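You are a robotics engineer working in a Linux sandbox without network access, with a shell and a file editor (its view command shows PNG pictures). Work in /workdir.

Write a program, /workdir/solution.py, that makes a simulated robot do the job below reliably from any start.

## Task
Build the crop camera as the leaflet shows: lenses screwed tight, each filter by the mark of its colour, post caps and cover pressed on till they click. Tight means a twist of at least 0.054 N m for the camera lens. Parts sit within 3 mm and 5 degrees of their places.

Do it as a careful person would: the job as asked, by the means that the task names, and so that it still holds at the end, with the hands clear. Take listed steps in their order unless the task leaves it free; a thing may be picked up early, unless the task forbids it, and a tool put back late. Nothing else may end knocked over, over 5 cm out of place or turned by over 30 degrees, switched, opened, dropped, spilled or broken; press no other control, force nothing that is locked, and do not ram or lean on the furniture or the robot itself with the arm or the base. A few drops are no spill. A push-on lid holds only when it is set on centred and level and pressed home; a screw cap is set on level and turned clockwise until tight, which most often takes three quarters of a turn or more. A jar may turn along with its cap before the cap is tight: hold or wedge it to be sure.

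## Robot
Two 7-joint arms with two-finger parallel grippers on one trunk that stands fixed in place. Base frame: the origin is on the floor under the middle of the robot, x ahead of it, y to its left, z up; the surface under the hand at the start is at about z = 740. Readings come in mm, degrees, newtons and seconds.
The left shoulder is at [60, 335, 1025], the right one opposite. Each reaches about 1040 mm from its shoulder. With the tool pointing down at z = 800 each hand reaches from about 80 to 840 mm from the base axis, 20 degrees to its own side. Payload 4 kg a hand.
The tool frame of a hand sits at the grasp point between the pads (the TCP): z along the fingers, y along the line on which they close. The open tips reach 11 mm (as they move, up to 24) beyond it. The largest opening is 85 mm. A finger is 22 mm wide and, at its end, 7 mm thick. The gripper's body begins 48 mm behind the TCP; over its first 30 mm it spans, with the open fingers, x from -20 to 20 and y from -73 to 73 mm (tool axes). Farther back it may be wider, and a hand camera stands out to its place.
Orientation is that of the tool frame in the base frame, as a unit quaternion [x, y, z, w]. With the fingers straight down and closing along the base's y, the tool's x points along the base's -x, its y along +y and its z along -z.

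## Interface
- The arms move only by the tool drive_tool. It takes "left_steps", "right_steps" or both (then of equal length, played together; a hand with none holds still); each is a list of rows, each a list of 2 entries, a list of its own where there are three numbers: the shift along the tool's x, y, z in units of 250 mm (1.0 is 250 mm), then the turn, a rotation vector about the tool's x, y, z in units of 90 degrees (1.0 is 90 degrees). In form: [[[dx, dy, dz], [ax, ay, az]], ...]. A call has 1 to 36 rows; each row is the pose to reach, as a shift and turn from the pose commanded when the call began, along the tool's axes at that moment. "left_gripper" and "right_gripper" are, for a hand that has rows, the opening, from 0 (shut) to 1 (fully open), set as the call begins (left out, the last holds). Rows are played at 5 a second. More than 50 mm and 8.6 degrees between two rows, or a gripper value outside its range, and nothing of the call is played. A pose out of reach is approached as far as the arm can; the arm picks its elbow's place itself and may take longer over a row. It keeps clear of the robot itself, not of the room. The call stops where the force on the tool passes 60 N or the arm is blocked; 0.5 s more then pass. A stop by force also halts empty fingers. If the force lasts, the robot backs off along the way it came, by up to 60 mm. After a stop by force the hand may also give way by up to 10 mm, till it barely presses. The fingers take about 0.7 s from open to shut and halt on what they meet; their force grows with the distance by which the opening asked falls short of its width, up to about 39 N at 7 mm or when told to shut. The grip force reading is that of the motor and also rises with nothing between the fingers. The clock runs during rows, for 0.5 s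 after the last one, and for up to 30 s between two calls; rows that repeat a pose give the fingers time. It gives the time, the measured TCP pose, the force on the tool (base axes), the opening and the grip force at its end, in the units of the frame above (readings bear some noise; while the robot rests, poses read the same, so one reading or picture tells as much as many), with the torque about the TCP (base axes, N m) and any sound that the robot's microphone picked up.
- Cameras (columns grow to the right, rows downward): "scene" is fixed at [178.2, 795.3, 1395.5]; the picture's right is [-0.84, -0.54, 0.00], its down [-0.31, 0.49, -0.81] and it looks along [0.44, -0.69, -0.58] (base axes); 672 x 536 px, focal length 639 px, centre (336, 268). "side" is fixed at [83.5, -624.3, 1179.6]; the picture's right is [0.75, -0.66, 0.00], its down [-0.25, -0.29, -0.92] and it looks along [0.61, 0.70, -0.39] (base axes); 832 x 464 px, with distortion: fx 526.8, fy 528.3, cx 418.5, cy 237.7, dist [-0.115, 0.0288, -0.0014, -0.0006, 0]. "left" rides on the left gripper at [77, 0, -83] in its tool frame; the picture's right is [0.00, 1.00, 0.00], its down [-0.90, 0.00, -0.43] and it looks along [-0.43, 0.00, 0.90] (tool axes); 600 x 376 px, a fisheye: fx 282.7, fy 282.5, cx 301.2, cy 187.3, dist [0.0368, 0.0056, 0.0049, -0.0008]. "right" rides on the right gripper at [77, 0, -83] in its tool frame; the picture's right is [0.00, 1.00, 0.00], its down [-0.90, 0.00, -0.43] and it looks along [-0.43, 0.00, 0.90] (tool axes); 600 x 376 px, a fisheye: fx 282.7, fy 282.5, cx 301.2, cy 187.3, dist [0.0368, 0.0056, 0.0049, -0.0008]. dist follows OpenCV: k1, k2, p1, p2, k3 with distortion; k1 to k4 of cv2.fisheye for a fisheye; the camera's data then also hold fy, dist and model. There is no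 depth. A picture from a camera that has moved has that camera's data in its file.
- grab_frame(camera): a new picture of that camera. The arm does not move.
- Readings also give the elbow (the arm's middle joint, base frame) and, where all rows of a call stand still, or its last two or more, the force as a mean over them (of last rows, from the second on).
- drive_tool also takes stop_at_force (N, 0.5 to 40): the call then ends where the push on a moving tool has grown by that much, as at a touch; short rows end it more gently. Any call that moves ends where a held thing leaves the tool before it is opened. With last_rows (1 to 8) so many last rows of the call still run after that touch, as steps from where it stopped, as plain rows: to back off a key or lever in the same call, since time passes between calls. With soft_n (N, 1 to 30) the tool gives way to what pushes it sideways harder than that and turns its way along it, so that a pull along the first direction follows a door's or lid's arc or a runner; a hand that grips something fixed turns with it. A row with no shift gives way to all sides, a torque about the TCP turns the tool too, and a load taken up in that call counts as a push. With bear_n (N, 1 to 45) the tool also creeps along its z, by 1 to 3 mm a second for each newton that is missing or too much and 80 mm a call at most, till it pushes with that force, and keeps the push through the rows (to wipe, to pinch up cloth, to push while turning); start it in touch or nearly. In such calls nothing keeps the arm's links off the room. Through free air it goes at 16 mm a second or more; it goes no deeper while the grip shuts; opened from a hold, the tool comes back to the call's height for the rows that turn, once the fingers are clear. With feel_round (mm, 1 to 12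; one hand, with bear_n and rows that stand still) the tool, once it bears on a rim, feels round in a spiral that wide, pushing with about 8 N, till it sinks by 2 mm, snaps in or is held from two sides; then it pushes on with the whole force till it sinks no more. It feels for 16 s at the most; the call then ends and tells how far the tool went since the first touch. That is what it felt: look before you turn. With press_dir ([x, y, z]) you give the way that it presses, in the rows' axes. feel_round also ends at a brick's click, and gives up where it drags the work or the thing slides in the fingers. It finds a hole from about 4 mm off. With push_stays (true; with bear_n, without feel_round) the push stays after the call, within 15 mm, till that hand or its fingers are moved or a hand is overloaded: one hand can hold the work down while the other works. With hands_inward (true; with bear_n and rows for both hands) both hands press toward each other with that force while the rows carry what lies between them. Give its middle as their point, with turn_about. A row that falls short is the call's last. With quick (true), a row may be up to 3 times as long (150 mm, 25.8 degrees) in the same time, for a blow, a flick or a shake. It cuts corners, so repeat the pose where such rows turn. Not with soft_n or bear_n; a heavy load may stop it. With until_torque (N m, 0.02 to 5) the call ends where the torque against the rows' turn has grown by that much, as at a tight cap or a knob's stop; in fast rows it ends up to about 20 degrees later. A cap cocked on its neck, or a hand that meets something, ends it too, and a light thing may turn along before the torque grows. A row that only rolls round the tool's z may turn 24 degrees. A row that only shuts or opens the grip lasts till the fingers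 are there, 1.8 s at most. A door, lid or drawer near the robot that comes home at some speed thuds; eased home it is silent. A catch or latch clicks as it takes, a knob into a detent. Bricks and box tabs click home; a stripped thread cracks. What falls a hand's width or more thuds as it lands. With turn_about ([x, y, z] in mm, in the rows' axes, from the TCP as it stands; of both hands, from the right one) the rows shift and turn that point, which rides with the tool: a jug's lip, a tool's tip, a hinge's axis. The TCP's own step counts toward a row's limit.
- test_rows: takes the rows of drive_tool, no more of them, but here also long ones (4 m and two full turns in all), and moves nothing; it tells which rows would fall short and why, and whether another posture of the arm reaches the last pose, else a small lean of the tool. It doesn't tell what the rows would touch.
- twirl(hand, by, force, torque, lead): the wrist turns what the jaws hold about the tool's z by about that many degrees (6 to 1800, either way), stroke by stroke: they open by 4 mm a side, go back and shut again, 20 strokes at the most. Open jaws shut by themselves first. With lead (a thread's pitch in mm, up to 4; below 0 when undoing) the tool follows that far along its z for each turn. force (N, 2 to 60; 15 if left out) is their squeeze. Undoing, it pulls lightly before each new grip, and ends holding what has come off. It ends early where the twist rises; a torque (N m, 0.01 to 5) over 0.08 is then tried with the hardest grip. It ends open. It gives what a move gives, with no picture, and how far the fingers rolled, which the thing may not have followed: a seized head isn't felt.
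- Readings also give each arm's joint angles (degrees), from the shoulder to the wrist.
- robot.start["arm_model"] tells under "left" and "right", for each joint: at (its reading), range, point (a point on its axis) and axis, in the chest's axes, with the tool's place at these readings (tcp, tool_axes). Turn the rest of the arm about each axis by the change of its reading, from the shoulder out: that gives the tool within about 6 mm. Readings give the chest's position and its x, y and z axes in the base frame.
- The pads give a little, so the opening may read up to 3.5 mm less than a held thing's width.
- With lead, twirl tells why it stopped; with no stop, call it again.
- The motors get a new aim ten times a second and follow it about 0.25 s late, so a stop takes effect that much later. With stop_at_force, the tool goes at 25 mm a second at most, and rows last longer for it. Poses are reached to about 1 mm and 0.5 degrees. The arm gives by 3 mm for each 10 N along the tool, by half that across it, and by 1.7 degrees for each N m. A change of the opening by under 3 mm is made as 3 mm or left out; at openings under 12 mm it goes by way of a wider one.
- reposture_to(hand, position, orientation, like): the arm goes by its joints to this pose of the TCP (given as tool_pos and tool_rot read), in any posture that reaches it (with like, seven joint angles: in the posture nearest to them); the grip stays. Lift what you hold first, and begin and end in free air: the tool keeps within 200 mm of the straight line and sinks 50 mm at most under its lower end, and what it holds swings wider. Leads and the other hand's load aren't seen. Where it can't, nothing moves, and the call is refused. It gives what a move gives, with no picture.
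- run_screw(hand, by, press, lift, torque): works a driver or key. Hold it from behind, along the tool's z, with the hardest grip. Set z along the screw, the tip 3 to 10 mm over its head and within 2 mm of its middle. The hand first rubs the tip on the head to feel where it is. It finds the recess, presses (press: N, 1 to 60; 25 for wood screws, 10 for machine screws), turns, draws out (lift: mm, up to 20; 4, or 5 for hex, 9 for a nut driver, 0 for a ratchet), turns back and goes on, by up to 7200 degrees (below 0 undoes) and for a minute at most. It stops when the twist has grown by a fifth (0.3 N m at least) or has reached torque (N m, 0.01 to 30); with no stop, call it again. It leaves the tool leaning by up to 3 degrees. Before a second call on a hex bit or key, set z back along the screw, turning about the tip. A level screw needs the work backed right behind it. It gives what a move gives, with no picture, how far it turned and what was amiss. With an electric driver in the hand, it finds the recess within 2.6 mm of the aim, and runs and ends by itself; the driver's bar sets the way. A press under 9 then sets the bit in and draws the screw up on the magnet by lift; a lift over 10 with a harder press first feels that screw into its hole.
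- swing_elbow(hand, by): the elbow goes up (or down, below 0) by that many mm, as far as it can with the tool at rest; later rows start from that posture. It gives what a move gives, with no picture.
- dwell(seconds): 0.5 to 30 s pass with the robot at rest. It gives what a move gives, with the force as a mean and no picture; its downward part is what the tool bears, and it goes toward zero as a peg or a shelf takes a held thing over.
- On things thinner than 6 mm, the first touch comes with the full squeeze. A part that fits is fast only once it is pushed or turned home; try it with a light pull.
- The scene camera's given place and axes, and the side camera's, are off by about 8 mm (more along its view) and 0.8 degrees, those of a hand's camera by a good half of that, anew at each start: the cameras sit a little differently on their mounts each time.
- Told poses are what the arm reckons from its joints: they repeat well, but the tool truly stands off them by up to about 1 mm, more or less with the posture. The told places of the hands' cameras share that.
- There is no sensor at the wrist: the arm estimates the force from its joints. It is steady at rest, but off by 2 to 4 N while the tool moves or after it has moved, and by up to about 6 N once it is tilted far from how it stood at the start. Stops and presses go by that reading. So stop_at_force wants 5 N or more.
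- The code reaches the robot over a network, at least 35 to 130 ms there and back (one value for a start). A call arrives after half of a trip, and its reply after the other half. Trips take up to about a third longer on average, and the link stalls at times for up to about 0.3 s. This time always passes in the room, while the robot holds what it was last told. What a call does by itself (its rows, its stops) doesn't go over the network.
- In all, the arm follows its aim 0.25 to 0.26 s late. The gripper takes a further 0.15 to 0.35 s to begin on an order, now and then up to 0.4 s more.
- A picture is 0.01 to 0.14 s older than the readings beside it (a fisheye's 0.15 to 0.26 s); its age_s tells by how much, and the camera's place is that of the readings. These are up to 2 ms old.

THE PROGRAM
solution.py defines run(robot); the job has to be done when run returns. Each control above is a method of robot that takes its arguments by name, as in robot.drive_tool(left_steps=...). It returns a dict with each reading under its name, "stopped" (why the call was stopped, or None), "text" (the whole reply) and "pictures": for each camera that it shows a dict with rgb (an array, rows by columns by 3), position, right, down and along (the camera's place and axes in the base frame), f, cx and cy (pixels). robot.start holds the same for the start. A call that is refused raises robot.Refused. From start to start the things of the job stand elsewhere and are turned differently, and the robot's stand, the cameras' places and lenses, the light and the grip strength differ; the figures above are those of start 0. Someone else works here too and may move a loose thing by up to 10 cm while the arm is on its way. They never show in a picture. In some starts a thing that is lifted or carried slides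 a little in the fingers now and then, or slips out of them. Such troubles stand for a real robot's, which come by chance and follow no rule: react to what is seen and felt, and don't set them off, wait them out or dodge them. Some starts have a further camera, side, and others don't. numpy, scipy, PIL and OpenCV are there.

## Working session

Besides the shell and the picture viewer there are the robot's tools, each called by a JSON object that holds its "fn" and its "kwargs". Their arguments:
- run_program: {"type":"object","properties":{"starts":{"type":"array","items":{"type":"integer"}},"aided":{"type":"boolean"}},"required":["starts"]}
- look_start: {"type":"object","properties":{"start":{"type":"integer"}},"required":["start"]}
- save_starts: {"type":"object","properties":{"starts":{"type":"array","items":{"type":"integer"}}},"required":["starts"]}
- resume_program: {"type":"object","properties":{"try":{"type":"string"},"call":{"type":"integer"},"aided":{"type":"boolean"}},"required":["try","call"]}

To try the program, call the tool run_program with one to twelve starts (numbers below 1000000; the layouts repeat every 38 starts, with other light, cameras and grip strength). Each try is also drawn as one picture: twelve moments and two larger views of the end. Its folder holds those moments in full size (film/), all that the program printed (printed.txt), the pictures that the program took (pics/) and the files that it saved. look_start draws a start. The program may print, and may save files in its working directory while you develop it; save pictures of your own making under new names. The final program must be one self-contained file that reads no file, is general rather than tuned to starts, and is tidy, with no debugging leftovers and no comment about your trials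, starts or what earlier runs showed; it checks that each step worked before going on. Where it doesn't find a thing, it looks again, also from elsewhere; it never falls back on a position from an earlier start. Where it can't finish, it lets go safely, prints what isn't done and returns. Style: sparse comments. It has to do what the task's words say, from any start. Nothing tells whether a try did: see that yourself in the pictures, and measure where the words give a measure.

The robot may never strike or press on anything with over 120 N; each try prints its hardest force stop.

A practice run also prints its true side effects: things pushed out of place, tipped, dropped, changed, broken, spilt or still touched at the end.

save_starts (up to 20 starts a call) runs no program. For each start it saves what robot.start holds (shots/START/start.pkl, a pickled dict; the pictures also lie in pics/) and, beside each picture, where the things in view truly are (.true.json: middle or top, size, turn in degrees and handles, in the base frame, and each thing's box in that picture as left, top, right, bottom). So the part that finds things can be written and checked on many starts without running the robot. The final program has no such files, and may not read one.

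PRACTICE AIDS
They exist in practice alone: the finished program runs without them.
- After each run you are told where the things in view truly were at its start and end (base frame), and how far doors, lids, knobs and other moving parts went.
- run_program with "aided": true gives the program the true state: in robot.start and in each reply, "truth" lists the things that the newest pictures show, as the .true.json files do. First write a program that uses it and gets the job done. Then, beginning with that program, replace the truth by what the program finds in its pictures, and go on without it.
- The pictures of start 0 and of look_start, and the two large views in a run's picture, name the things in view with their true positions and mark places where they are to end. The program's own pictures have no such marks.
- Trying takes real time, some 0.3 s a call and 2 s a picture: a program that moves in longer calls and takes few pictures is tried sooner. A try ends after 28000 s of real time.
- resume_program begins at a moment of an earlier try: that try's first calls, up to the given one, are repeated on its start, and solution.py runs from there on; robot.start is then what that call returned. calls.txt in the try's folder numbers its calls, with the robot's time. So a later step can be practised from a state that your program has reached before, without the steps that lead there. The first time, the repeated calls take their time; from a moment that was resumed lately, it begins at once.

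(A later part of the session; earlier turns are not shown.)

```bash
cd /workdir && wc -l src/* && cat src/a_geom.py
```

```text
  303 src/a_geom.py
  178 src/b_vision.py
  360 src/c_find.py
  275 src/d_arm.py
  177 src/e_plan.py
  497 src/f_job.py
  159 src/z_dev.py
 1949 total
"""Builds the crop camera: board, lens mount, post caps, lenses, filters, cover.

Lengths are in mm and angles in degrees; a pose is a 4 x 4 matrix in the base frame.
"""
from collections import namedtuple
from functools import lru_cache
from itertools import permutations, product

import cv2
import numpy as np
from scipy.optimize import least_squares
from scipy.spatial import ConvexHull
from scipy.spatial.transform import Rotation

TABLE = 740.0
X, Y, Z = np.eye(3)


class Trouble(Exception):
    """A step did not work out."""


# ---------------------------------------------------------------- poses

def shift(*offset):
    pose = np.eye(4)
    pose[:3, 3] = np.hstack(offset)
    return pose


def turn(vector):
    pose = np.eye(4)
    pose[:3, :3] = cv2.Rodrigues(np.radians(np.asarray(vector, float)))[0]
    return pose


def turn_of(pose):
    return Rotation.from_matrix(pose[:3, :3]).as_rotvec(degrees=True)


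def spot(pose):
    return pose[..., :3, 3]


def at(position, pose):
    pose = pose.copy()
    pose[..., :3, 3] = position
    return pose


def inverse(pose):
    return np.linalg.inv(pose)


def apply(pose, points):
    return points @ np.swapaxes(pose[..., :3, :3], -1, -2) + (
        spot(pose) if pose.ndim == 2 else spot(pose)[:, None])


def norm(vectors):
    return np.linalg.norm(vectors, axis=-1)


def unit(vectors):
    return vectors / (norm(vectors)[..., None] + 1e-12)


def heading(vectors):
    return np.degrees(np.arctan2(vectors[..., 1], vectors[..., 0]))


def angle(a, b):
    return np.degrees(np.arccos(np.clip((unit(a) * unit(b)).sum(-1), -1, 1)))


def wrap(degrees):
    return (degrees + 180) % 360 - 180


def swing(a, b):
    """The shortest turn that takes direction a to direction b."""
    return turn(unit(np.cross(a, b)) * angle(a, b))


def down(yaw, pitch=0.0, roll=0.0):
    """Tool pointing down; a positive pitch raises the side of the camera."""
    return turn(Z * yaw) @ turn(X * roll) @ turn(Y * (pitch + 180))


# ---------------------------------------------------------------- shapes

BLUE, DARK, GREY, WHITE, WOOD, GREEN, RED, PURPLE, YELLOW, ORANGE, OTHER = (1 << i for i in range(11))
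UNSEEN, ANY = 0, (1 << 11) - 1
# The tint of an outline against something of its own colour: any edge will do there.
MURKY = (1 << 12) - 1

Prism = namedtuple("Prism", "x y half_x half_y bottom top corner tint")


def box(length, width, bottom, top, tint, x=0.0, y=0.0, corner=1.0):
    return Prism(x, y, length / 2, width / 2, bottom, top, corner, tint)


def rod(diameter, bottom, top, tint, x=0.0, y=0.0):
    return box(diameter, diameter, bottom, top, tint, x, y, diameter / 2)


def support(prism, normals):
    core = np.array([prism.half_x, prism.half_y]) - prism.corner
    return np.array(prism[:2]) + np.sign(normals) * core + normals * prism.corner


@lru_cache(None)
def rim(prism, step):
    """Points round a prism and their outward normals."""
    if prism.corner == prism.half_x:
        count = 4 * max(3, round(prism.corner * 3 / step))
        angles = (np.arange(count) + 0.5) * 2 * np.pi / count
        normals = np.c_[np.cos(angles), np.sin(angles)]
        return support(prism, normals), normals
    half = np.array([prism.half_x, prism.half_y])
    points, normals = [], []
    for normal in np.array([[1.0, 0], [0, 1], [-1, 0], [0, -1]]):
        along = np.abs(normal[::-1]) * (half - prism.corner - step / 8)
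        count = max(3, round(2 * norm(along) / step))
        points.append(prism[:2] + normal * half + np.linspace(-1, 1, count)[:, None] * along)
        normals.append(np.tile(normal, (count, 1)))
    return np.vstack(points), np.vstack(normals)


def lifted(points, height):
    return np.c_[points, np.broadcast_to(height, len(points))]


class Shape:
    """Upright prisms in a part's own frame. Marks are flat patches, facing down if below the middle."""

    def __init__(self, name, solids, marks=(), step=5.0, creases=False, tint=None):
        self.name, self.solids, self.marks = name, solids, marks
        self.step, self.creases = step, creases
        self.table = np.array(solids, float)
        self.tint = tint or solids[0].tint
        self.length, self.width = 2 * self.table[:, 2:4].max(0)
        self.round = solids[0].corner == solids[0].half_x
        self.bottom, self.top = self.table[:, 4].min(), self.table[:, 5].max()
        self.hull = np.vstack([lifted(rim(s, 6.0)[0], z) for s in solids for z in (s.bottom, s.top)])
        self.radius = norm(self.hull).max()
        self.cloud = np.vstack([self.surface(s) for s in solids])

    @staticmethod
    def surface(prism, step=1.5):
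        span = lambda a, b: np.linspace(a, b, int((b - a) / step) + 2)
        grid = np.dstack(np.meshgrid(span(-prism.half_x, prism.half_x), span(-prism.half_y, prism.half_y)))
        beyond = np.abs(grid) - [prism.half_x, prism.half_y] + prism.corner
        face = grid[norm(np.maximum(beyond, 0)) <= prism.corner] + prism[:2]
        wall = [lifted(rim(prism, step)[0], z) for z in span(prism.bottom, prism.top)]
        return np.vstack([lifted(face, prism.bottom), lifted(face, prism.top)] + wall)

    def edges(self, eye):
        """Outline as seen from eye, as rows of point, tangent, outward direction and tint."""
        rows = [np.zeros((0, 10))]

        def add(points, height, normals, rise, tint):
            tangents = lifted(normals[:, ::-1] * [-1, 1], 0)
            rows.append(np.c_[lifted(points, height), tangents, lifted(normals, rise), np.full(len(points), tint)])

        for solid in (s for s in self.solids if s.tint):
            points, normals = rim(solid, self.step)
            facing = ((eye[:2] - points) * normals).sum(1) > 0
            for height, rise in ((solid.top, 1), (solid.bottom, -1)):
                seen = (eye[2] - height) * rise > 0
                outline = facing != seen
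                add(points[outline], height, normals[outline], rise, solid.tint)
                if self.creases and (eye[2] - height) * rise > 0.15 * norm(eye):
                    add(points[facing], height, normals[facing], 0, ANY)
            heights = np.arange(solid.bottom + 1.5, solid.top - 1, self.step * 0.6)
            for side in (1, -1) if facing.any() else ():
                point = np.array(solid[:2])
                for _ in range(3):
                    normal = unit(point - eye[:2])[::-1] * [-side, side]
                    point = support(solid, normal)
                rows.append(np.array([[*point, z, *Z, *normal, 0, solid.tint] for z in heights]).reshape(-1, 10))
        for mark in (m for m in self.marks if (eye[2] > m.top) == (m.top >= 0)):
            add(rim(mark, self.step)[0], mark.top, rim(mark, self.step)[1], 0, mark.tint)
        return np.vstack(rows)

    def depths(self, points):
        """How deep each point lies in each solid."""
        centres, halves, (bottom, top, corner) = self.table[:, :2], self.table[:, 2:4], self.table[:, 4:7].T
        beyond = abs(points[:, None, :2] - centres) - halves + corner[:, None]
        sideways = corner - norm(np.maximum(beyond, 0)) - np.minimum(beyond.max(2), 0)
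        return np.minimum(sideways, np.minimum(points[:, 2:] - bottom, top - points[:, 2:]))

    def entries(self, eye, points):
        """How far beyond each point its line of sight enters each solid (inf: it misses)."""
        x, y, half_x, half_y, bottom, top, corner, _ = self.table.T
        rays = unit(points - eye)[:, None] + 1e-9
        ends = (np.array([[x - half_x, y - half_y, bottom], [x + half_x, y + half_y, top]]).transpose(0, 2, 1)
                - eye)[:, None] / rays
        near, far = ends.min(0).max(2), ends.max(0).min(2)
        offset, flat = eye[:2] - np.c_[x, y], rays[..., :2]
        a, b = (flat ** 2).sum(2), (flat * offset).sum(2)
        root = np.sqrt(np.maximum(b * b - a * ((offset ** 2).sum(1) - corner ** 2), 0))
        near = np.where(corner == half_x, np.maximum(near, (-b - root) / a), near)
        far = np.where(corner == half_x, np.minimum(far, (-b + root) / a), far)
        return np.where((near < far) & (far > 0), near - norm(points - eye)[:, None], np.inf)


PORTS = (-57, -19, 19, 57)
POSTS = (-86, 86)
BANDS = {"green": GREEN, "red": RED, "purple": PURPLE, "yellow": YELLOW}
BRASS = WOOD | YELLOW | ORANGE
RUDDY = WOOD | RED | ORANGE
BLACK = DARK | GREY
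PALE = WHITE | GREY

JIG = Shape(
    "jig",
    [box(269.3, 109.4, -9, 0, WOOD)]
    + [box(38, 11, 0, 6, UNSEEN, x, y) for x in (-68, 68) for y in (-33, 33)]
    + [box(11, 48, 0, 6, UNSEEN, x) for x in (-109.5, 109.5)],
    [rod(5.7, 0, 1.5, PALE | BLUE | DARK, x, y) for x in (-124, 124) for y in (-44, 44)], 7.0)
BACK = Shape(
    "camera back",
    [box(206, 54, 0, 8, PALE | BLUE | DARK, corner=2), box(200, 48, 8, 11, UNSEEN)]
    + [rod(10, 11, 16, BRASS, x) for x in POSTS] + [rod(5, 16, 37, UNSEEN, x) for x in POSTS]
    + [rod(8, 11, 16, BRASS, x, y) for x in (-38, 38) for y in (-18, 18)] + [rod(3, 16, 20, UNSEEN, 38, -18)],
    step=6.0)
BOARD = Shape(
    "board",
    [box(188, 44, -0.8, 0.8, GREEN)] + [box(18, 7, 0.8, 10.2, PALE, 0, y, 0.2) for y in (-18.5, 18.5)]
    + [box(14, 6, 0.8, 2.5, UNSEEN, x, 18) for x in PORTS],
    [rod(6, 0, 0.8, ANY, x) for x in POSTS] + [box(8, 8, 0, 1.6, PALE, x, corner=0.2) for x in PORTS])
MOUNT = Shape(
    "lens mount", [box(188, 26, -5, 5, BLACK, corner=2)],
    [rod(12.5, 0, 5, ANY, x) for x in PORTS] + [rod(6, 0, 5, ANY, x) for x in POSTS], creases=True)
COVER = Shape(
    "cover", [box(206, 54, -21.5, 21.5, PALE)], [rod(20, 0, 21.5, ANY, x) for x in PORTS], 6.0, True)
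CAP = Shape("post cap", [rod(14.8, -7, 7, RUDDY)], [rod(5.5, 0, -7, ANY)], 3.0, True, ORANGE)
LENS = Shape(
    "lens", [rod(17.7, -5.5, 11.5, BLACK), rod(11, -11.5, -5.5, BLACK | WHITE)], [rod(12, 0, 11.5, ANY)], 3.0, True)
FILTERS = {tint: Shape(name + " filter", [rod(25, -6, 6, tint)], [rod(14, 0, 6, ANY)], 4.0, True)
           for name, tint in BANDS.items()}
RACK_HOLES = (-67.5, -22.5, 22.5, 67.5)
RACK = Shape("rack", [box(190, 36, -10, 0, PALE, corner=3)], [rod(12.5, 0, 0, ANY, x) for x in RACK_HOLES], 7.0)
TRAY = Shape("tray", [box(155, 146, -4, 0, WOOD)] + [box(10, 146, 0, 8, WOOD, x) for x in (-72.5, 72.5)], (), 8.0, True)
LEAFLET = Shape("leaflet", [box(420, 297, -3, 0, PALE, y=148.5)], step=12.0)
LEAN = 61

# Height of each part's middle over the jig's plate, as set down and once it is home.
SEATS = {BOARD: (16.8, 16.8), MOUNT: (23, 23), CAP: (36, 35), LENS: (36.5, 33.5), COVER: (31.5, 29.5),
         **dict.fromkeys(FILTERS.values(), (42, 42))}
# How far above its seat a part first meets what it goes onto.
LEAD = {BOARD: 21, MOUNT: 19, CAP: 8, LENS: 3, COVER: 42, **dict.fromkeys(FILTERS.values(), 9)}


class Thing:
    def __init__(self, shape, pose, quality=0.0):
        self.shape, self.pose, self.quality = shape, pose, quality
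        self.handled = False

    def moved(self, motion):
        return Thing(self.shape, motion @ self.pose, self.quality)

    @property
    def position(self):
        return spot(self.pose)

    @property
    def hull(self):
        return apply(self.pose, self.shape.hull)

    def near(self, other, gap):
        return norm(self.position - other.position) < self.shape.radius + other.shape.radius + gap

    def overlap(self, others):
        """How deep this would reach into any of the others."""
        cloud = apply(self.pose, self.shape.cloud[::7])
        return max((other.shape.depths(apply(inverse(other.pose), cloud)).max()
                    for other in others if other is not self and self.near(other, 0)), default=0)


def resting(shape, xy, attitude, floor=TABLE):
    return Thing(shape, at((*xy, floor - apply(at(0, attitude), shape.hull)[:, 2].min()), attitude))


def fingertip(opening):
    """How far the fingertips reach beyond the TCP."""
    return np.sqrt(57.5 ** 2 - (opening / 2 - 5.5) ** 2) - 33.3


def finger_blocks(opening):
    """Corners of the convex blocks that make up the fingers, in the tool frame."""
    gap, tip = opening / 2, fingertip(opening)
    profiles = (
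        (11, ((gap, tip), (gap + 7, tip), (gap + 7, tip - 39), (gap, tip - 39))),
        (8, ((gap + 7, tip - 7), (gap + 12, tip - 8), (gap + 17, tip - 42), (gap + 2, tip - 42))),
        (19.5, ((gap + 1, tip - 47), (gap + 8, tip - 43), (gap + 14, tip - 47), (20, -88), (4, -88))),
        (13.5, ((gap + 5, tip - 43), (gap + 25, tip - 45), (gap + 32, tip - 49),
                (64 + gap * 0.25, -75 - gap * 0.4), (50, -105), (10, -100))),
        (38, ((0, -72), (30, -72), (38, -90), (0, -90))))
    return [np.array([(x, side * y, z) for x in (-half, half) for y, z in profile])
            for half, profile in profiles for side in (-1, 1)]
```

```bash
cd /workdir && cat src/b_vision.py
```

```text
# ---------------------------------------------------------------- pictures

CAMERA = shift(77, 0, -83) @ turn(Z * 90) @ turn(X * -25.5)


def project(lens, points):
    """Fisheye projection of points given in the camera frame."""
    radius = np.hypot(points[..., 0], points[..., 1]) + 1e-9
    theta = np.minimum(np.arctan2(radius, points[..., 2]), 1.6)
    scale = theta * np.polyval([*lens["dist"][::-1], 1], theta ** 2) / radius
    return points[..., :2] * scale[..., None] * (lens["f"], lens["fy"]) + (lens["cx"], lens["cy"])


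def silhouette(lens, points, mask):
    chords = points[:, None] + (np.roll(points, len(points) // 3, 0) - points)[:, None] * [[0], [1 / 3], [2 / 3]]
    outline = cv2.convexHull(np.round(project(lens, chords.reshape(-1, 3)) * 4).astype(np.int32))
    return cv2.fillConvexPoly(mask, outline, 1, shift=2)


def blind_area(lens, opening, offset):
    """The pixels that show the fingers or lie outside the image circle."""
    rows, columns = lens["rgb"].shape[:2]
    mask = cv2.circle(np.ones((rows, columns), np.uint8), (columns // 2, rows // 2), 312, 0, -1)
    for block in finger_blocks(opening):
        silhouette(lens, apply(inverse(CAMERA @ offset), block), mask)
    return mask


def chroma(rgb):
    level = rgb.mean(2)
    a = (rgb[..., 0] - rgb[..., 1]) / (level + 10)
    b = (rgb[..., 2] - (rgb[..., 0] + rgb[..., 1]) / 2) / (level + 10)
    return level, np.hypot(a, b), np.degrees(np.arctan2(b, a))


def classify(rgb):
    level, strength, hue = chroma(rgb)
    within = lambda low, high, least: ((hue - low) % 360 < high - low) & (strength > least) & (level > 28)
    rules = (
        (within(150, 225, 0.25), GREEN), (within(35, 92, 0.33), PURPLE), (within(-35, 0, 0.4), RED),
        (within(-58, -35, 0.56), ORANGE), (within(-100, -58, 0.56), YELLOW), (within(-100, -30, 0.17), WOOD),
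        (level < 48, DARK), (within(92, 150, 0.3) & (level > 58), BLUE), (within(92, 150, 0.2) & (level > 95), BLUE),
        (level > 122, WHITE), (strength < 0.5, GREY))
    return np.select(*zip(*rules), OTHER).astype(np.uint16)


def sample(image, pixels, smooth=False):
    grid = pixels.reshape(len(pixels), -1, 2).astype(np.float32)
    values = cv2.remap(image, grid, None, cv2.INTER_LINEAR if smooth else cv2.INTER_NEAREST)
    return values.reshape(pixels.shape[:-1] + image.shape[2:])


class View:
    """A hand camera's picture, balanced so that the table always has the same colour."""

    def __init__(self, picture, tool, opening, offset):
        self.picture, self.opening = picture, opening
        axes = Rotation.from_matrix(np.array([picture["right"], picture["down"], picture["along"]]).T)
        self.tool = at(spot(tool), turn(axes.as_rotvec(degrees=True)) @ inverse(CAMERA))
        self.told = self.tool @ CAMERA
        self.pose = self.told @ offset
        blind = cv2.dilate(blind_area(picture, opening, offset), np.ones((3, 3))) > 0
        rgb = cv2.GaussianBlur(picture["rgb"].astype(np.float32), (0, 0), 0.7)
        level, strength, hue = chroma(rgb)
        table = (hue > 100) & (hue < 150) & (strength > 0.15) & (level > 55) & ~blind
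        if table.sum() > 2000:
            rgb *= np.float32([90, 120, 150]) / np.median(rgb[table], 0)
        self.rgb = rgb
        self.labels = np.where(blind, UNSEEN, classify(rgb)).astype(np.uint16)

    def pixels(self, points):
        return project(self.picture, apply(inverse(self.pose), points))

    def share_seen(self, thing):
        return (sample(self.labels, self.pixels(thing.hull)) != UNSEEN).mean()

    def labels_without(self, things):
        mask = np.zeros(self.labels.shape, np.uint8)
        for thing in things:
            silhouette(self.picture, apply(inverse(self.pose), thing.hull), mask)
        return np.where(cv2.dilate(mask, np.ones((3, 3))), UNSEEN, self.labels).astype(np.uint16)

    def outline(self, things, others):
        """The edges of things that should show in this picture."""
        eye, parts = spot(self.pose), []
        for thing in things:
            rows = thing.shape.edges(apply(inverse(thing.pose), eye))
            rows[:, :9] = (rows[:, :9].reshape(-1, 3) @ thing.pose[:3, :3].T).reshape(-1, 9)
            parts.append(rows + np.r_[thing.position, np.zeros(7)])
        rows = np.vstack(parts)
        tints = rows[:, 9].astype(np.uint16)
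        probes = rows[:, :3] + 0.3 * rows[:, 6:9]
        keep = sample(self.labels, self.pixels(probes)) != UNSEEN
        nearest, behind = np.full(len(rows), np.inf), np.zeros(len(rows), np.uint16)
        for thing in (*things, *others):
            local, own = inverse(thing.pose), np.uint16(thing.shape.table[:, 7])
            depth = thing.shape.entries(apply(local, eye), apply(local, probes))
            if thing in things:
                keep &= ~((tints[:, None] == own) & np.isfinite(depth)).any(1)
            behind = np.where(depth.min(1) < nearest, own[depth.argmin(1)], behind)
            nearest = np.minimum(nearest, depth.min(1))
        keep &= nearest > -1.2
        tints[(tints & behind > 0) & (tints != ANY)] = MURKY
        return rows[keep, :3], rows[keep, 3:6], rows[keep, 6:9], tints[keep]

    def find_edges(self, points, tangents, outward, tints, reach, nudge=0):
        """Looks across each expected edge for the real one: normals, offsets (px), found."""
        pixels = self.pixels(points)
        along = unit(self.pixels(points + 0.1 * tangents) - pixels)
        normals = along[:, ::-1] * [-1, 1]
        normals *= np.sign(((self.pixels(points + 0.1 * outward) - pixels) * normals).sum(1))[:, None]
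        steps = np.arange(-round(2 * reach) - 5, round(2 * reach) + 6) / 2
        line = (pixels + nudge)[:, None] + steps[:, None] * normals[:, None]
        profile = sum(sample(self.rgb, line + k * along[:, None], True) for k in (-1, 0, 1)) / 3
        contrast = norm(profile[:, 4:-2] - profile[:, 2:-4])
        labels = sample(self.labels, line)
        fitting = (tints >= ANY)[:, None] & (labels[:, :-6] != UNSEEN)
        for wanted in (tints, tints & (DARK | RED | ORANGE)):
            member = (labels & wanted[:, None]) > 0
            fitting |= (member[:, :-6] | member[:, 1:-5]) & ~(member[:, 6:] & member[:, 5:-1])
        fitting &= labels[:, 6:] != UNSEEN
        steps = steps[3:-3]
        peak = (contrast >= np.roll(contrast, 1, 1)) & (contrast >= np.roll(contrast, -1, 1))
        merit = contrast * peak * np.where(fitting, 1, 0.25) * (1 - 0.6 * (steps / steps[-1]) ** 2)
        row, best = np.arange(len(points)), merit[:, 1:-1].argmax(1) + 1
        a, b, c = (contrast[row, best + k] for k in (-1, 0, 1))
        offsets = steps[best] + 0.25 * np.clip((a - c) / np.minimum(a - 2 * b + c, -1e-6), -1, 1)
        trust = np.where(fitting[row, best], 1, 0.3) * peak[row, best] * np.clip((b - 3) / 8, 0, 1)
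        return normals, offsets, trust


Fit = namedtuple("Fit", "motion quality count information")


def fit(things, views, slack, others=(), reach=5.0, axes=np.eye(3)):
    """Moves things together onto the edges in the pictures.

    slack is the doubt about their pose: three shifts and three turns along axes. Further unknowns are how far
    outlines seem to swell in the light at hand, and how many pixels each picture is out of line with the first.
    """
    others = [other for other in others if other not in things and other.near(things[0], 40)]
    pivot = shift(things[0].position)
    prior = np.diag(1 / np.square([*slack, 0.3, 0.01, 0.01] + [0.6, 0.6] * (len(views) - 1)))
    state, motion = np.zeros(len(prior)), np.eye(4)
    for span in reach * np.array([1, 0.7, 0.45, 0.25, 0.1, 0.1]):
        moved = [thing.moved(motion) for thing in things]
        rows = [np.zeros((0, len(state) + 4))]
        for view, nudge, which in zip(views, state[7:].reshape(-1, 2), np.eye(len(views))):
            points, tangents, outward, tints = view.outline(moved, others)
            if len(points):
                width = max(1.5, span * view.picture["f"] / np.median(norm(points - spot(view.pose))))
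                normals, offsets, trust = view.find_edges(points, tangents, outward, tints, width, nudge)
                slope = np.stack([((view.pixels(points + 0.1 * e) - view.pixels(points - 0.1 * e)) * normals).sum(1)
                                  for e in (X, Y, Z)], 1) / 0.2
                lever = np.radians(np.cross(points - moved[0].position, slope))
                swell = tints != ANY
                lengths = norm(np.cross(tangents, unit(points - spot(view.pose))))
                rows.append(np.c_[slope @ axes, lever @ axes, swell, np.kron(which, normals),
                                  offsets - swell * state[6], trust * lengths, lengths, np.full(len(points), width)])
        rows = np.vstack(rows)
        jacobian, (offsets, trust, lengths, width) = rows[:, :-4], rows[:, -4:].T
        step = np.zeros(len(state))
        for scale in (1, 0.6, 0.4, 0.4):
            weight = 2 * trust / (1 + ((offsets - jacobian @ step) / (scale * width)) ** 2) ** 2
            information = jacobian.T @ (jacobian * weight[:, None])
            step = np.linalg.solve(information + prior, jacobian.T @ (weight * offsets) - prior @ state)
        state += step
        motion = shift(axes @ state[:3]) @ pivot @ turn(axes @ state[3:6]) @ inverse(pivot)
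    undue_swell = state[6] - np.clip(state[6], -0.5, 0.5)
    agreement = trust * np.exp(-0.5 * ((offsets - jacobian @ step + undue_swell * jacobian[:, 6]) / 0.7) ** 2)
    return Fit(motion, agreement.sum() / (lengths.sum() + 5), len(rows), information[:7, :7])


def refine(thing, views, slack, others=(), reach=5.0, axes=np.eye(3)):
    result = fit([thing], views, slack, others, reach, axes)
    return Thing(thing.shape, result.motion @ thing.pose, result.quality)
```

```bash
cd /workdir && cat src/c_find.py
```

```text
# ---------------------------------------------------------------- finding things

Peak = namedtuple("Peak", "place yaw score")


class Chart:
    """A level grid on which pictures are laid out as seen from above."""

    def __init__(self, low, high, cell):
        self.cell = cell
        self.grid = np.dstack(np.meshgrid(*(np.arange(a, b, cell) for a, b in zip(low, high)), indexing="ij"))

    def layers(self, views, hidden, tint, height):
        """For each view: +1 where it shows the tint, -1 where another, 0 where it cannot tell."""
        points = np.dstack([self.grid, np.full(self.grid.shape[:2], height)])
        for view in views:
            labels = sample(view.labels_without(hidden), view.pixels(points))
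            steepness = (view.pose[2, 3] - height) / norm(points - spot(view.pose))
            seen = (labels != UNSEEN) & (steepness > 0.42)
            yield np.float32(np.where(labels & tint, 1, -1) * seen), steepness ** 4 * seen

    def blend(self, views, hidden, tint, height):
        signs, weights = np.array(list(self.layers(views, hidden, tint, height))).swapaxes(0, 1)
        return np.float32((signs * weights).sum(0) / (weights.sum(0) + 1e-3))

    def stencil(self, patches, yaw):
        """A filter made of rectangles or discs (length, width, offset, weight), each lying on the last."""
        reach = int(max(np.hypot(p[0] / 2, p[1] / 2 + abs(p[2])) for p in patches) / self.cell) + 1
        steps = np.arange(-reach, reach + 1) * self.cell
        u, v = np.moveaxis(np.dstack(np.meshgrid(steps, steps, indexing="ij")) @ turn(Z * yaw)[:2, :2], 2, 0)
        zones = np.zeros(u.shape, int)
        for zone, (length, width, offset, _) in enumerate(patches, 1):
            inside = (abs(u) < length / 2) & (abs(v - offset) < width / 2) if width else np.hypot(u, v) < length / 2
            zones[inside] = zone
        return np.float32(sum(p[3] * (zones == k) / (zones == k).sum() for k, p in enumerate(patches, 1)))

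    def peaks(self, layers, patches, yaws, allowed, least, spacing, most):
        """The best matches of a stencil."""
        best, best_yaw = np.full(self.grid.shape[:2], -9.0), np.zeros(self.grid.shape[:2])
        for layer, yaw in product(layers, yaws):
            score = cv2.filter2D(layer, -1, self.stencil(patches, yaw), borderType=cv2.BORDER_CONSTANT)
            best_yaw[score > best] = yaw
            best = np.maximum(best, score)
        best[~allowed(self.grid)] = -9
        found = []
        while best.max() > least and len(found) < most:
            cell = np.unravel_index(best.argmax(), best.shape)
            found.append(Peak(self.grid[cell], best_yaw[cell], best[cell]))
            best[norm(self.grid - self.grid[cell]) < spacing] = -9
        return found


BENCH_AREA = ((150, -750), (1120, 750))


def nearest_views(views, thing, count):
    """The views that show a thing most fully and from nearest by."""
    def merit(view):
        return view.share_seen(thing) ** 2 / norm(thing.position - spot(view.pose))
    return [view for view in sorted(views, key=merit, reverse=True)[:count] if merit(view) > 0] or views[:1]


def best_of(guesses, views, *arguments):
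    return max((refine(guess, views, *arguments) for guess in guesses), key=lambda thing: thing.quality)


def slide_home(thing, views, others):
    """A long thing's edges and holes also match when it is shifted lengthwise: finds the shift that matches best."""
    guesses = [Thing(thing.shape, thing.pose @ shift(x, 0, 0)) for x in range(-48, 49, 8)]
    best = best_of(guesses, views, (4, 2, 1, 0.5, 0.5, 1), others, 4, thing.pose[:3, :3])
    return best if best.quality > thing.quality + 0.04 else thing


def table_top(views):
    """A test for whether places lie on the table."""
    chart = Chart(*BENCH_AREA, 8)
    blue = cv2.morphologyEx(np.uint8(chart.blend(views, (), BLUE, TABLE) > 0.5), cv2.MORPH_OPEN, np.ones((5, 5)))
    corners = cv2.convexHull(np.float32(chart.grid[blue > 0]))[:, 0]
    inward = unit(np.roll(corners, -1, 0) - corners)[:, ::-1] * [-1, 1]
    return lambda places: (places @ inward.T - (corners * inward).sum(1)).min(-1) > 25


def find_leaflet(views):
    chart = Chart(*BENCH_AREA, 6)
    patches = ((480, 150, 35, -0.6), (420, 110, 55, 1))
    ahead = lambda places: (places[..., 0] > 450) & (places[..., 0] < 980) & (abs(places[..., 1]) < 550)
    peaks = chart.peaks([chart.blend(views, (), ANY & ~BLUE & ~WOOD, TABLE + 3)], patches, range(-135, -44, 3),
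                        ahead, 1.0, 60, 1)
    for place, yaw, _ in peaks:
        guess = Thing(LEAFLET, shift(place, TABLE + 2) @ turn(Z * yaw) @ turn(X * LEAN))
        return refine(guess, views, (12, 12, 0.5, 1, 1, 3), reach=10)


def frame_stencil(shape):
    return [(shape.length + 24, shape.width + 24, 0, -0.5), (shape.length, shape.width, 0, 1)]


def find_long(shape, views, others, allowed, area=BENCH_AREA):
    """The best match for one of the big things, or None."""
    chart = Chart(*area, 3)
    hidden = [t for t in others if t.shape not in (JIG, TRAY) and (t.shape.tint & shape.tint or t.shape is LEAFLET)]
    patches = frame_stencil(shape) + [(196, 50, 0, -0.3)] * (shape is JIG)
    if shape is TRAY:
        hidden += [t for t in others if t.shape in (JIG, BOARD, MOUNT)]
    layer = chart.blend(views, hidden, shape.tint, TABLE + (40 if shape is COVER else 7))
    found = []
    for place, yaw, _ in chart.peaks([layer], patches, range(0, 180, 5), allowed, 0.55, 70, 3):
        guess = resting(shape, place, turn(Z * yaw))
        chosen = nearest_views(views, guess, 3)
        if shape in (BOARD, MOUNT):
            found.append(settle_long(guess.moved(shift(Z * 5)), chosen, others))
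        else:
            guesses = [guess] + [Thing(shape, guess.pose @ turn(Z * 90))] * (shape is TRAY)
            found.append(best_of(guesses, chosen, (8, 8, 0.3, 0.1, 0.1, 4), others, 9))
        found[-1] = slide_home(found[-1], chosen, others)
    found = [thing for thing in found if thing.quality > (0.2 if shape is JIG else 0.3)]
    return max(found, key=lambda thing: thing.quality, default=None)


def settle_long(guess, views, others):
    """Fits a board or mount that may lie propped on something, and finds the board's marked side."""
    level = at(guess.position, turn(Z * heading(guess.pose[:, 0])))
    guesses = [guess.pose] + [level @ turn(X * roll) for roll in (-28, 0, 28)]
    best = best_of([Thing(guess.shape, pose) for pose in guesses], views, (8, 8, 6, 15, 5, 4), others, 8, level[:3, :3])
    best = flat_or_propped(best, views, others)
    if best.shape is BOARD:
        turned = Thing(BOARD, best.pose @ turn(Z * 180), best.quality)
        best = max(best, turned, key=lambda board: read_marks(board, views)[1:].sum())
    return best


def flat_or_propped(found, views, others):
    """A long part is taken to lie flat, unless it fits clearly better as it was found."""
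    under = floors(found.hull[:, :2], others)
    flat = resting(found.shape, found.position[:2], turn(Z * heading(found.pose[:, 0])), np.median(under))
    flat = refine(flat, views, (4, 4, 0.3, 0.2, 0.1, 2), others, 4, flat.pose[:3, :3])
    if flat.quality > found.quality - 0.1 * (np.ptp(under) < 2):
        return flat
    return found.moved(shift(Z * max(TABLE - found.hull[:, 2].min(), 0)))


def read_marks(board, views):
    """How much of each band colour (rows) shows at each of the board's marks (columns)."""
    patch = np.array([[(port + x, y, 1) for x in range(-6, 7, 2) for y in (-19, -18, -17)] for port in PORTS])
    labels = np.hstack([sample(view.labels, view.pixels(apply(board.pose, patch))) for view in views])
    tints = [tint | WOOD * (tint == YELLOW) for tint in BANDS.values()]
    return np.array([((labels & tint) > 0).mean(1) for tint in tints])


def floors(places, things):
    """The height of whatever lies at each of the places."""
    tops = np.full(len(places), TABLE)
    for thing in (t for t in things if t.shape in (JIG, TRAY, RACK, BOARD, BACK, MOUNT)):
        local = inverse(thing.pose)
        depths = thing.shape.entries(apply(local, np.r_[places[0], 5000]), apply(local, lifted(places, TABLE)))
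        tops = np.maximum(tops, TABLE - depths.min(1))
    return tops


def coverage(thing, views):
    """The share of a part that shows its colour."""
    points = apply(thing.pose, 0.8 * thing.shape.hull)
    labels = np.hstack([sample(view.labels, view.pixels(points)) for view in views])
    return ((labels & thing.shape.solids[0].tint) > 0).sum() / max((labels != UNSEEN).sum(), len(points) / 2)


def facing(thing, view):
    """From 1, where a picture shows a small part's top square on, to -1 for its underside."""
    return unit(spot(view.pose) - thing.position) @ thing.pose[:3, 2] * view.share_seen(thing)


def looks_like_top(thing, view):
    """From 1 to -1, for the end that shows. A lens has blue glass on top; the other parts are hollow underneath."""
    shape, circle = thing.shape, rim(rod(2, 0, 0, ANY), 0.5)[0]
    height = np.copysign(shape.top, facing(thing, view))
    inner, outer = (sample(view.rgb, view.pixels(apply(thing.pose, lifted(circle * radius, height))), True)
                    for radius in {LENS: (3.5, 7.5), CAP: (1, 5)}.get(shape, (8.2, 11)))
    if shape is LENS:
        blueness = np.percentile((inner[:, 2] - inner[:, 0]) / (inner.mean(1) + 10), 60)
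        return np.clip((blueness - 0.3) / 0.15, -1, 1)
    return np.clip((np.median(inner.mean(1)) / (np.median(outer.mean(1)) + 1) - 0.72) / 0.15, -1, 1)


def likeness(thing, views):
    """A factor for how well a small part's colour and ends show where they should."""
    sides = np.array([facing(thing, view) for view in views])
    weights = np.clip(abs(sides) * 4 - 1, 0, 1)
    agreement = weights * np.sign(sides) * [looks_like_top(thing, view) for view in views]
    return min(1, coverage(thing, views) / 0.7) ** 2 * (1 + 0.5 * np.minimum(agreement, 0).sum() / max(weights.sum(), 1))


def turned_over(thing):
    middle = sum(thing.shape.solids[0][4:6]) / 2
    return Thing(thing.shape, thing.pose @ shift(Z * middle) @ turn(X * 180) @ shift(Z * -middle))


def refine_small(thing, views, others, reach=4):
    """Fits a small part, keeping it as level as it is."""
    lean = abs(wrap(4 * angle(thing.pose[:3, 2], Z))) / 4
    give = 0.3 if lean < 2 else 5
    found = refine(thing, views, (5, 5, give / 5 + 0.2, give, give, 20), others, reach)
    found.quality *= likeness(found, views)
    if found.shape is not LENS or stance(found.pose):
        found.quality *= np.clip((9.5 - found.overlap([other for other in others if not other.shape.round])) / 8, 0.6, 1)
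    return found


def rack_places(things):
    return [Thing(LENS, rack.pose @ shift(hole, 0, 4.5)) for rack in things if rack.shape is RACK for hole in RACK_HOLES]


def settle_small(shape, place, views, others):
    """Fits a small round part that may stand, lie, or lean on something."""
    around = rim(rod(2 * shape.radius, 0, 0, ANY), 4.0)[0]
    floor, *steps = floors(np.vstack([place, place + around]), others)
    lying = [turn(Z * yaw) @ turn(Y * 90) for yaw in range(0, 360, 30)]
    stances = [(attitude, 0.05 * (shape is not LENS)) for attitude in lying]
    stances += [(np.eye(4), 0.05 * (shape is LENS)), (turn(X * 180), 0.05)]
    if max(steps) > floor + 3:
        uphill = unit(np.r_[around[steps > floor + 3].mean(0), 0])
        stances += [(turn(np.cross(uphill, Z) * 16) @ attitude, doubt + 0.05) for attitude, doubt in stances
                    if not 0.01 < abs(attitude[:3, 2] @ uphill) < 0.6]
    guesses = [(resting(shape, place, attitude, floor), doubt) for attitude, doubt in stances]
    guesses += [(lens, -0.1) for lens in rack_places(others) if shape is LENS and norm(lens.position[:2] - place) < 8]
    fits = [(refine_small(guess, views, others, 5), doubt) for guess, doubt in guesses]
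    finalists = sorted(fits, key=lambda pair: pair[1] - pair[0].quality)[:3]
    finalists += [(turned_over(thing), doubt) for thing, doubt in finalists if stance(thing.pose) == 1]
    return max(((refine_small(thing, views, others), doubt) for thing, doubt in finalists),
               key=lambda pair: pair[0].quality - pair[1])[0]


def find_small(shape, views, others, allowed, count, area=BENCH_AREA):
    """Up to count parts of one of the small kinds, the surest first."""
    found = []
    for guess in rack_places(others) if shape is LENS else ():
        chosen = nearest_views(views, guess, 2)
        if coverage(guess, chosen) > 0.55 and all(norm(t.position - guess.position) > 12 for t in others if t.shape is LENS):
            found.append(refine_small(guess, chosen, others, 2))
    chart = Chart(*area, 2)
    hidden = [t for t in others + found if t.shape not in (JIG, TRAY) and (t.shape is not RACK or shape is LENS)]
    layers = [np.maximum(layer, 0) for layer, _ in chart.layers(views, hidden, shape.tint, TABLE + 9)]
    patches = ((shape.width + 22, 0, 0, -0.6), (shape.width + 12, 0, 0, 0), (shape.width, 0, 0, 1))
    for place, _, _ in chart.peaks(layers, patches, [0], allowed, 0.3, 22, count + 4):
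        chosen = nearest_views(views, resting(shape, place, np.eye(4)), 2)
        thing = settle_small(shape, middle_of(shape, place, chosen, hidden), chosen, others)
        if all(norm(thing.position - other.position) > 13 for other in found + [t for t in others if t.shape.round]):
            found.append(thing)
    return sorted((thing for thing in found if thing.quality > 0.25), key=lambda thing: -thing.quality)[:count]


def middle_of(shape, place, views, hidden):
    """The middle of the patch of a small part's colour about a place."""
    chart = Chart(place - 24, place + 24, 1)
    weight = np.maximum(chart.blend(views, hidden, shape.tint, TABLE + 9), 0) + 1e-6
    for _ in range(3):
        near = weight * (norm(chart.grid - place) < shape.radius + 2)
        place = np.average(chart.grid.reshape(-1, 2), 0, near.ravel())
    return place


def find_perched(shape, views, others, frame):
    """A part that has come to rest on top of the work, at any slant; or None."""
    if shape.round:
        starts = [frame @ shift(x, y, 0) for x in range(-105, 106, 7) for y in range(-28, 29, 7)]
        attitudes = [np.eye(4), turn(X * 180)] + [turn(Z * yaw) @ turn(Y * 90) for yaw in range(0, 360, 45)]
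    else:
        chart = Chart(spot(frame)[:2] - 220, spot(frame)[:2] + 220, 3)
        layer = chart.blend(views, (), shape.tint, frame[2, 3] + 40 + shape.top)
        peaks = chart.peaks([layer], frame_stencil(shape), range(0, 180, 5), lambda grid: grid[..., 0] > 0, 0.4, 14, 4)
        starts = [shift(place, 0) @ turn(Z * yaw) for place, yaw, _ in peaks]
        attitudes = [turn(Y * pitch) @ turn(X * roll) for pitch in (-10, 0, 10) for roll in range(-40, 41, 20)]
    poses = np.array([start @ attitude for start in starts for attitude in attitudes]).reshape(-1, 4, 4)
    poses[:, 2, 3] -= Terrain(others).headroom(poses, shape.cloud[::5] * (0.85, 0.85, 1), 0)
    seats = [frame @ shift(x, 0, SEATS[shape][0]) for x in (POSTS if shape is CAP else PORTS if shape.round else ())]
    guesses = [guess for guess in (Thing(shape, pose) for pose in (*poses, *seats))
               if coverage(guess, views) > 0.5 and (not shape.round or likeness(guess, views) > 0.6)]
    slack = (4, 4, 3, 10, 10, 15) if shape.round else (8, 8, 8, 12, 6, 4)
    fits = sorted((refine(guess, views, slack, others, 5) for guess in guesses), key=lambda thing: -thing.quality)
    found = [remeasure(thing, views, others) for thing in fits[:6]]
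    return max((thing for thing in found if thing.quality > 0.42), key=lambda thing: thing.quality, default=None)


def remeasure(thing, views, others):
    """A thing's pose from new pictures, starting from where it was."""
    shape = thing.shape
    if shape.round:
        kept = refine_small(thing, views, others)
        if kept.quality > 0.65 and kept.pose[2, 2] > 0.99:
            return kept
        fresh = settle_small(shape, kept.position[:2], views, others)
        return fresh if fresh.quality > kept.quality + 0.03 else kept
    if shape in LEAD:
        found = refine(thing, views, (4, 4, 3, 6, 2, 2), others, 5, thing.pose[:3, :3])
        return flat_or_propped(slide_home(found, views, others), views, others)
    return refine(thing, views, (4, 4, 0.5, 0.2, 0.2, 2), others, 5, thing.pose[:3, :3])


def evidence(thing, view, others):
    """How well a picture bears out that a thing is where it is thought to be."""
    quality = fit([thing], [view], np.ones(6), others, 2.5).quality
    return quality * min(1, coverage(thing, [view]) / 0.6) ** 2 if thing.shape.round else quality


def find_load(guess, view, others):
    """Where a held part is; it may have slid down or swung between the pads."""
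    axes, pads = view.tool[:3, :3], view.tool @ shift(Z * 18)
    if guess.shape.round:
        best = refine(guess, [view], (0.7, 0.3, 0.5, 0.2, 0.3, 0.2), others, 3, axes)
        slid = best_of([guess.moved(shift(Z * -drop)) for drop in (0, 4, 8)], [view], (0.3, 0.3, 3, 0.2, 0.2, 0.2), others, 3)
        plain = guess.position[2] - slid.position[2] > 2.5 and slid.quality > max(best.quality, 0.3)
        return slid if plain else best
    askew = misfit(guess.shape, inverse(view.tool) @ guess.pose) > 4
    slack = np.array([2, 0.3, 1, 2 if askew else 0.3, 4, 1])
    best = refine(guess, [view], slack, others, 3, axes)
    if best.quality < 0.45:
        slides = [shift(axes @ (X * x)) for x in (-6, 6)] + [shift(Z * -6)]
        for motion in slides + [pads @ turn(Y * swung) @ inverse(pads) for swung in (6, -6, 14, -14, 28, -28)]:
            other = refine(guess.moved(motion), [view], 2 * slack, others, 4, axes)
            best = other if other.quality > max(best.quality + 0.1, 0.45) else best
    return best


def on_jig(pose):
    """The pose, made level and brought to the height of the jig's plate."""
    return shift(spot(pose)[:2], TABLE - JIG.bottom) @ turn(Z * heading(pose[:, 0]))


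def sight_jig(view, jig):
    """The jig's pose as one picture has it and the inverse of that pose's spread, or None."""
    fits = []
    for offset in sorted(product(range(-18, 19, 9), repeat=2), key=np.linalg.norm):
        start = shift(*offset, 0) @ jig.pose
        fits.append((fit([Thing(JIG, start), Thing(BACK, start)], [view], (6, 6, 6, 0.5, 0.5, 1), reach=8), start))
        if fits[-1][0].quality > 0.68 or fits[-1][0].count < 100:
            break
    result, start = max(fits, key=lambda pair: pair[0].quality)
    spread = np.linalg.inv(result.information + np.diag([1e-3] * 6 + [10]))[:6, :6] + np.diag([0.5] * 3 + [0.01] * 3)
    if result.quality > 0.55 and result.count > 100:
        return view.told, inverse(view.pose) @ result.motion @ start, np.linalg.inv(np.linalg.cholesky(spread))


def camera_offset(views, jig):
    """How a camera really sits on its mount, and where the jig is, from several views of the jig."""
    sightings = [sighting for sighting in (sight_jig(view, jig) for view in views) if sighting]
    if len(sightings) < 3:
        raise Trouble("the jig is not seen well enough")

    def unpack(x):
        return shift(x[:3]) @ turn(x[3:6]), on_jig(at(jig.position + (*x[6:8], 0), turn(Z * x[8]) @ jig.pose))

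    def misfit(x):
        offset, pose = unpack(x)
        seen = [(told @ offset @ sighting, scale) for told, sighting, scale in sightings]
        errors = [scale @ np.r_[spot(one) - spot(pose), turn_of(one @ inverse(pose))] for one, scale in seen]
        return np.r_[np.ravel(errors), x[:3] / 5, x[3:6] / 0.5]

    offset, pose = unpack(least_squares(misfit, np.zeros(9), loss="soft_l1").x)
    return offset, Thing(JIG, pose)
```

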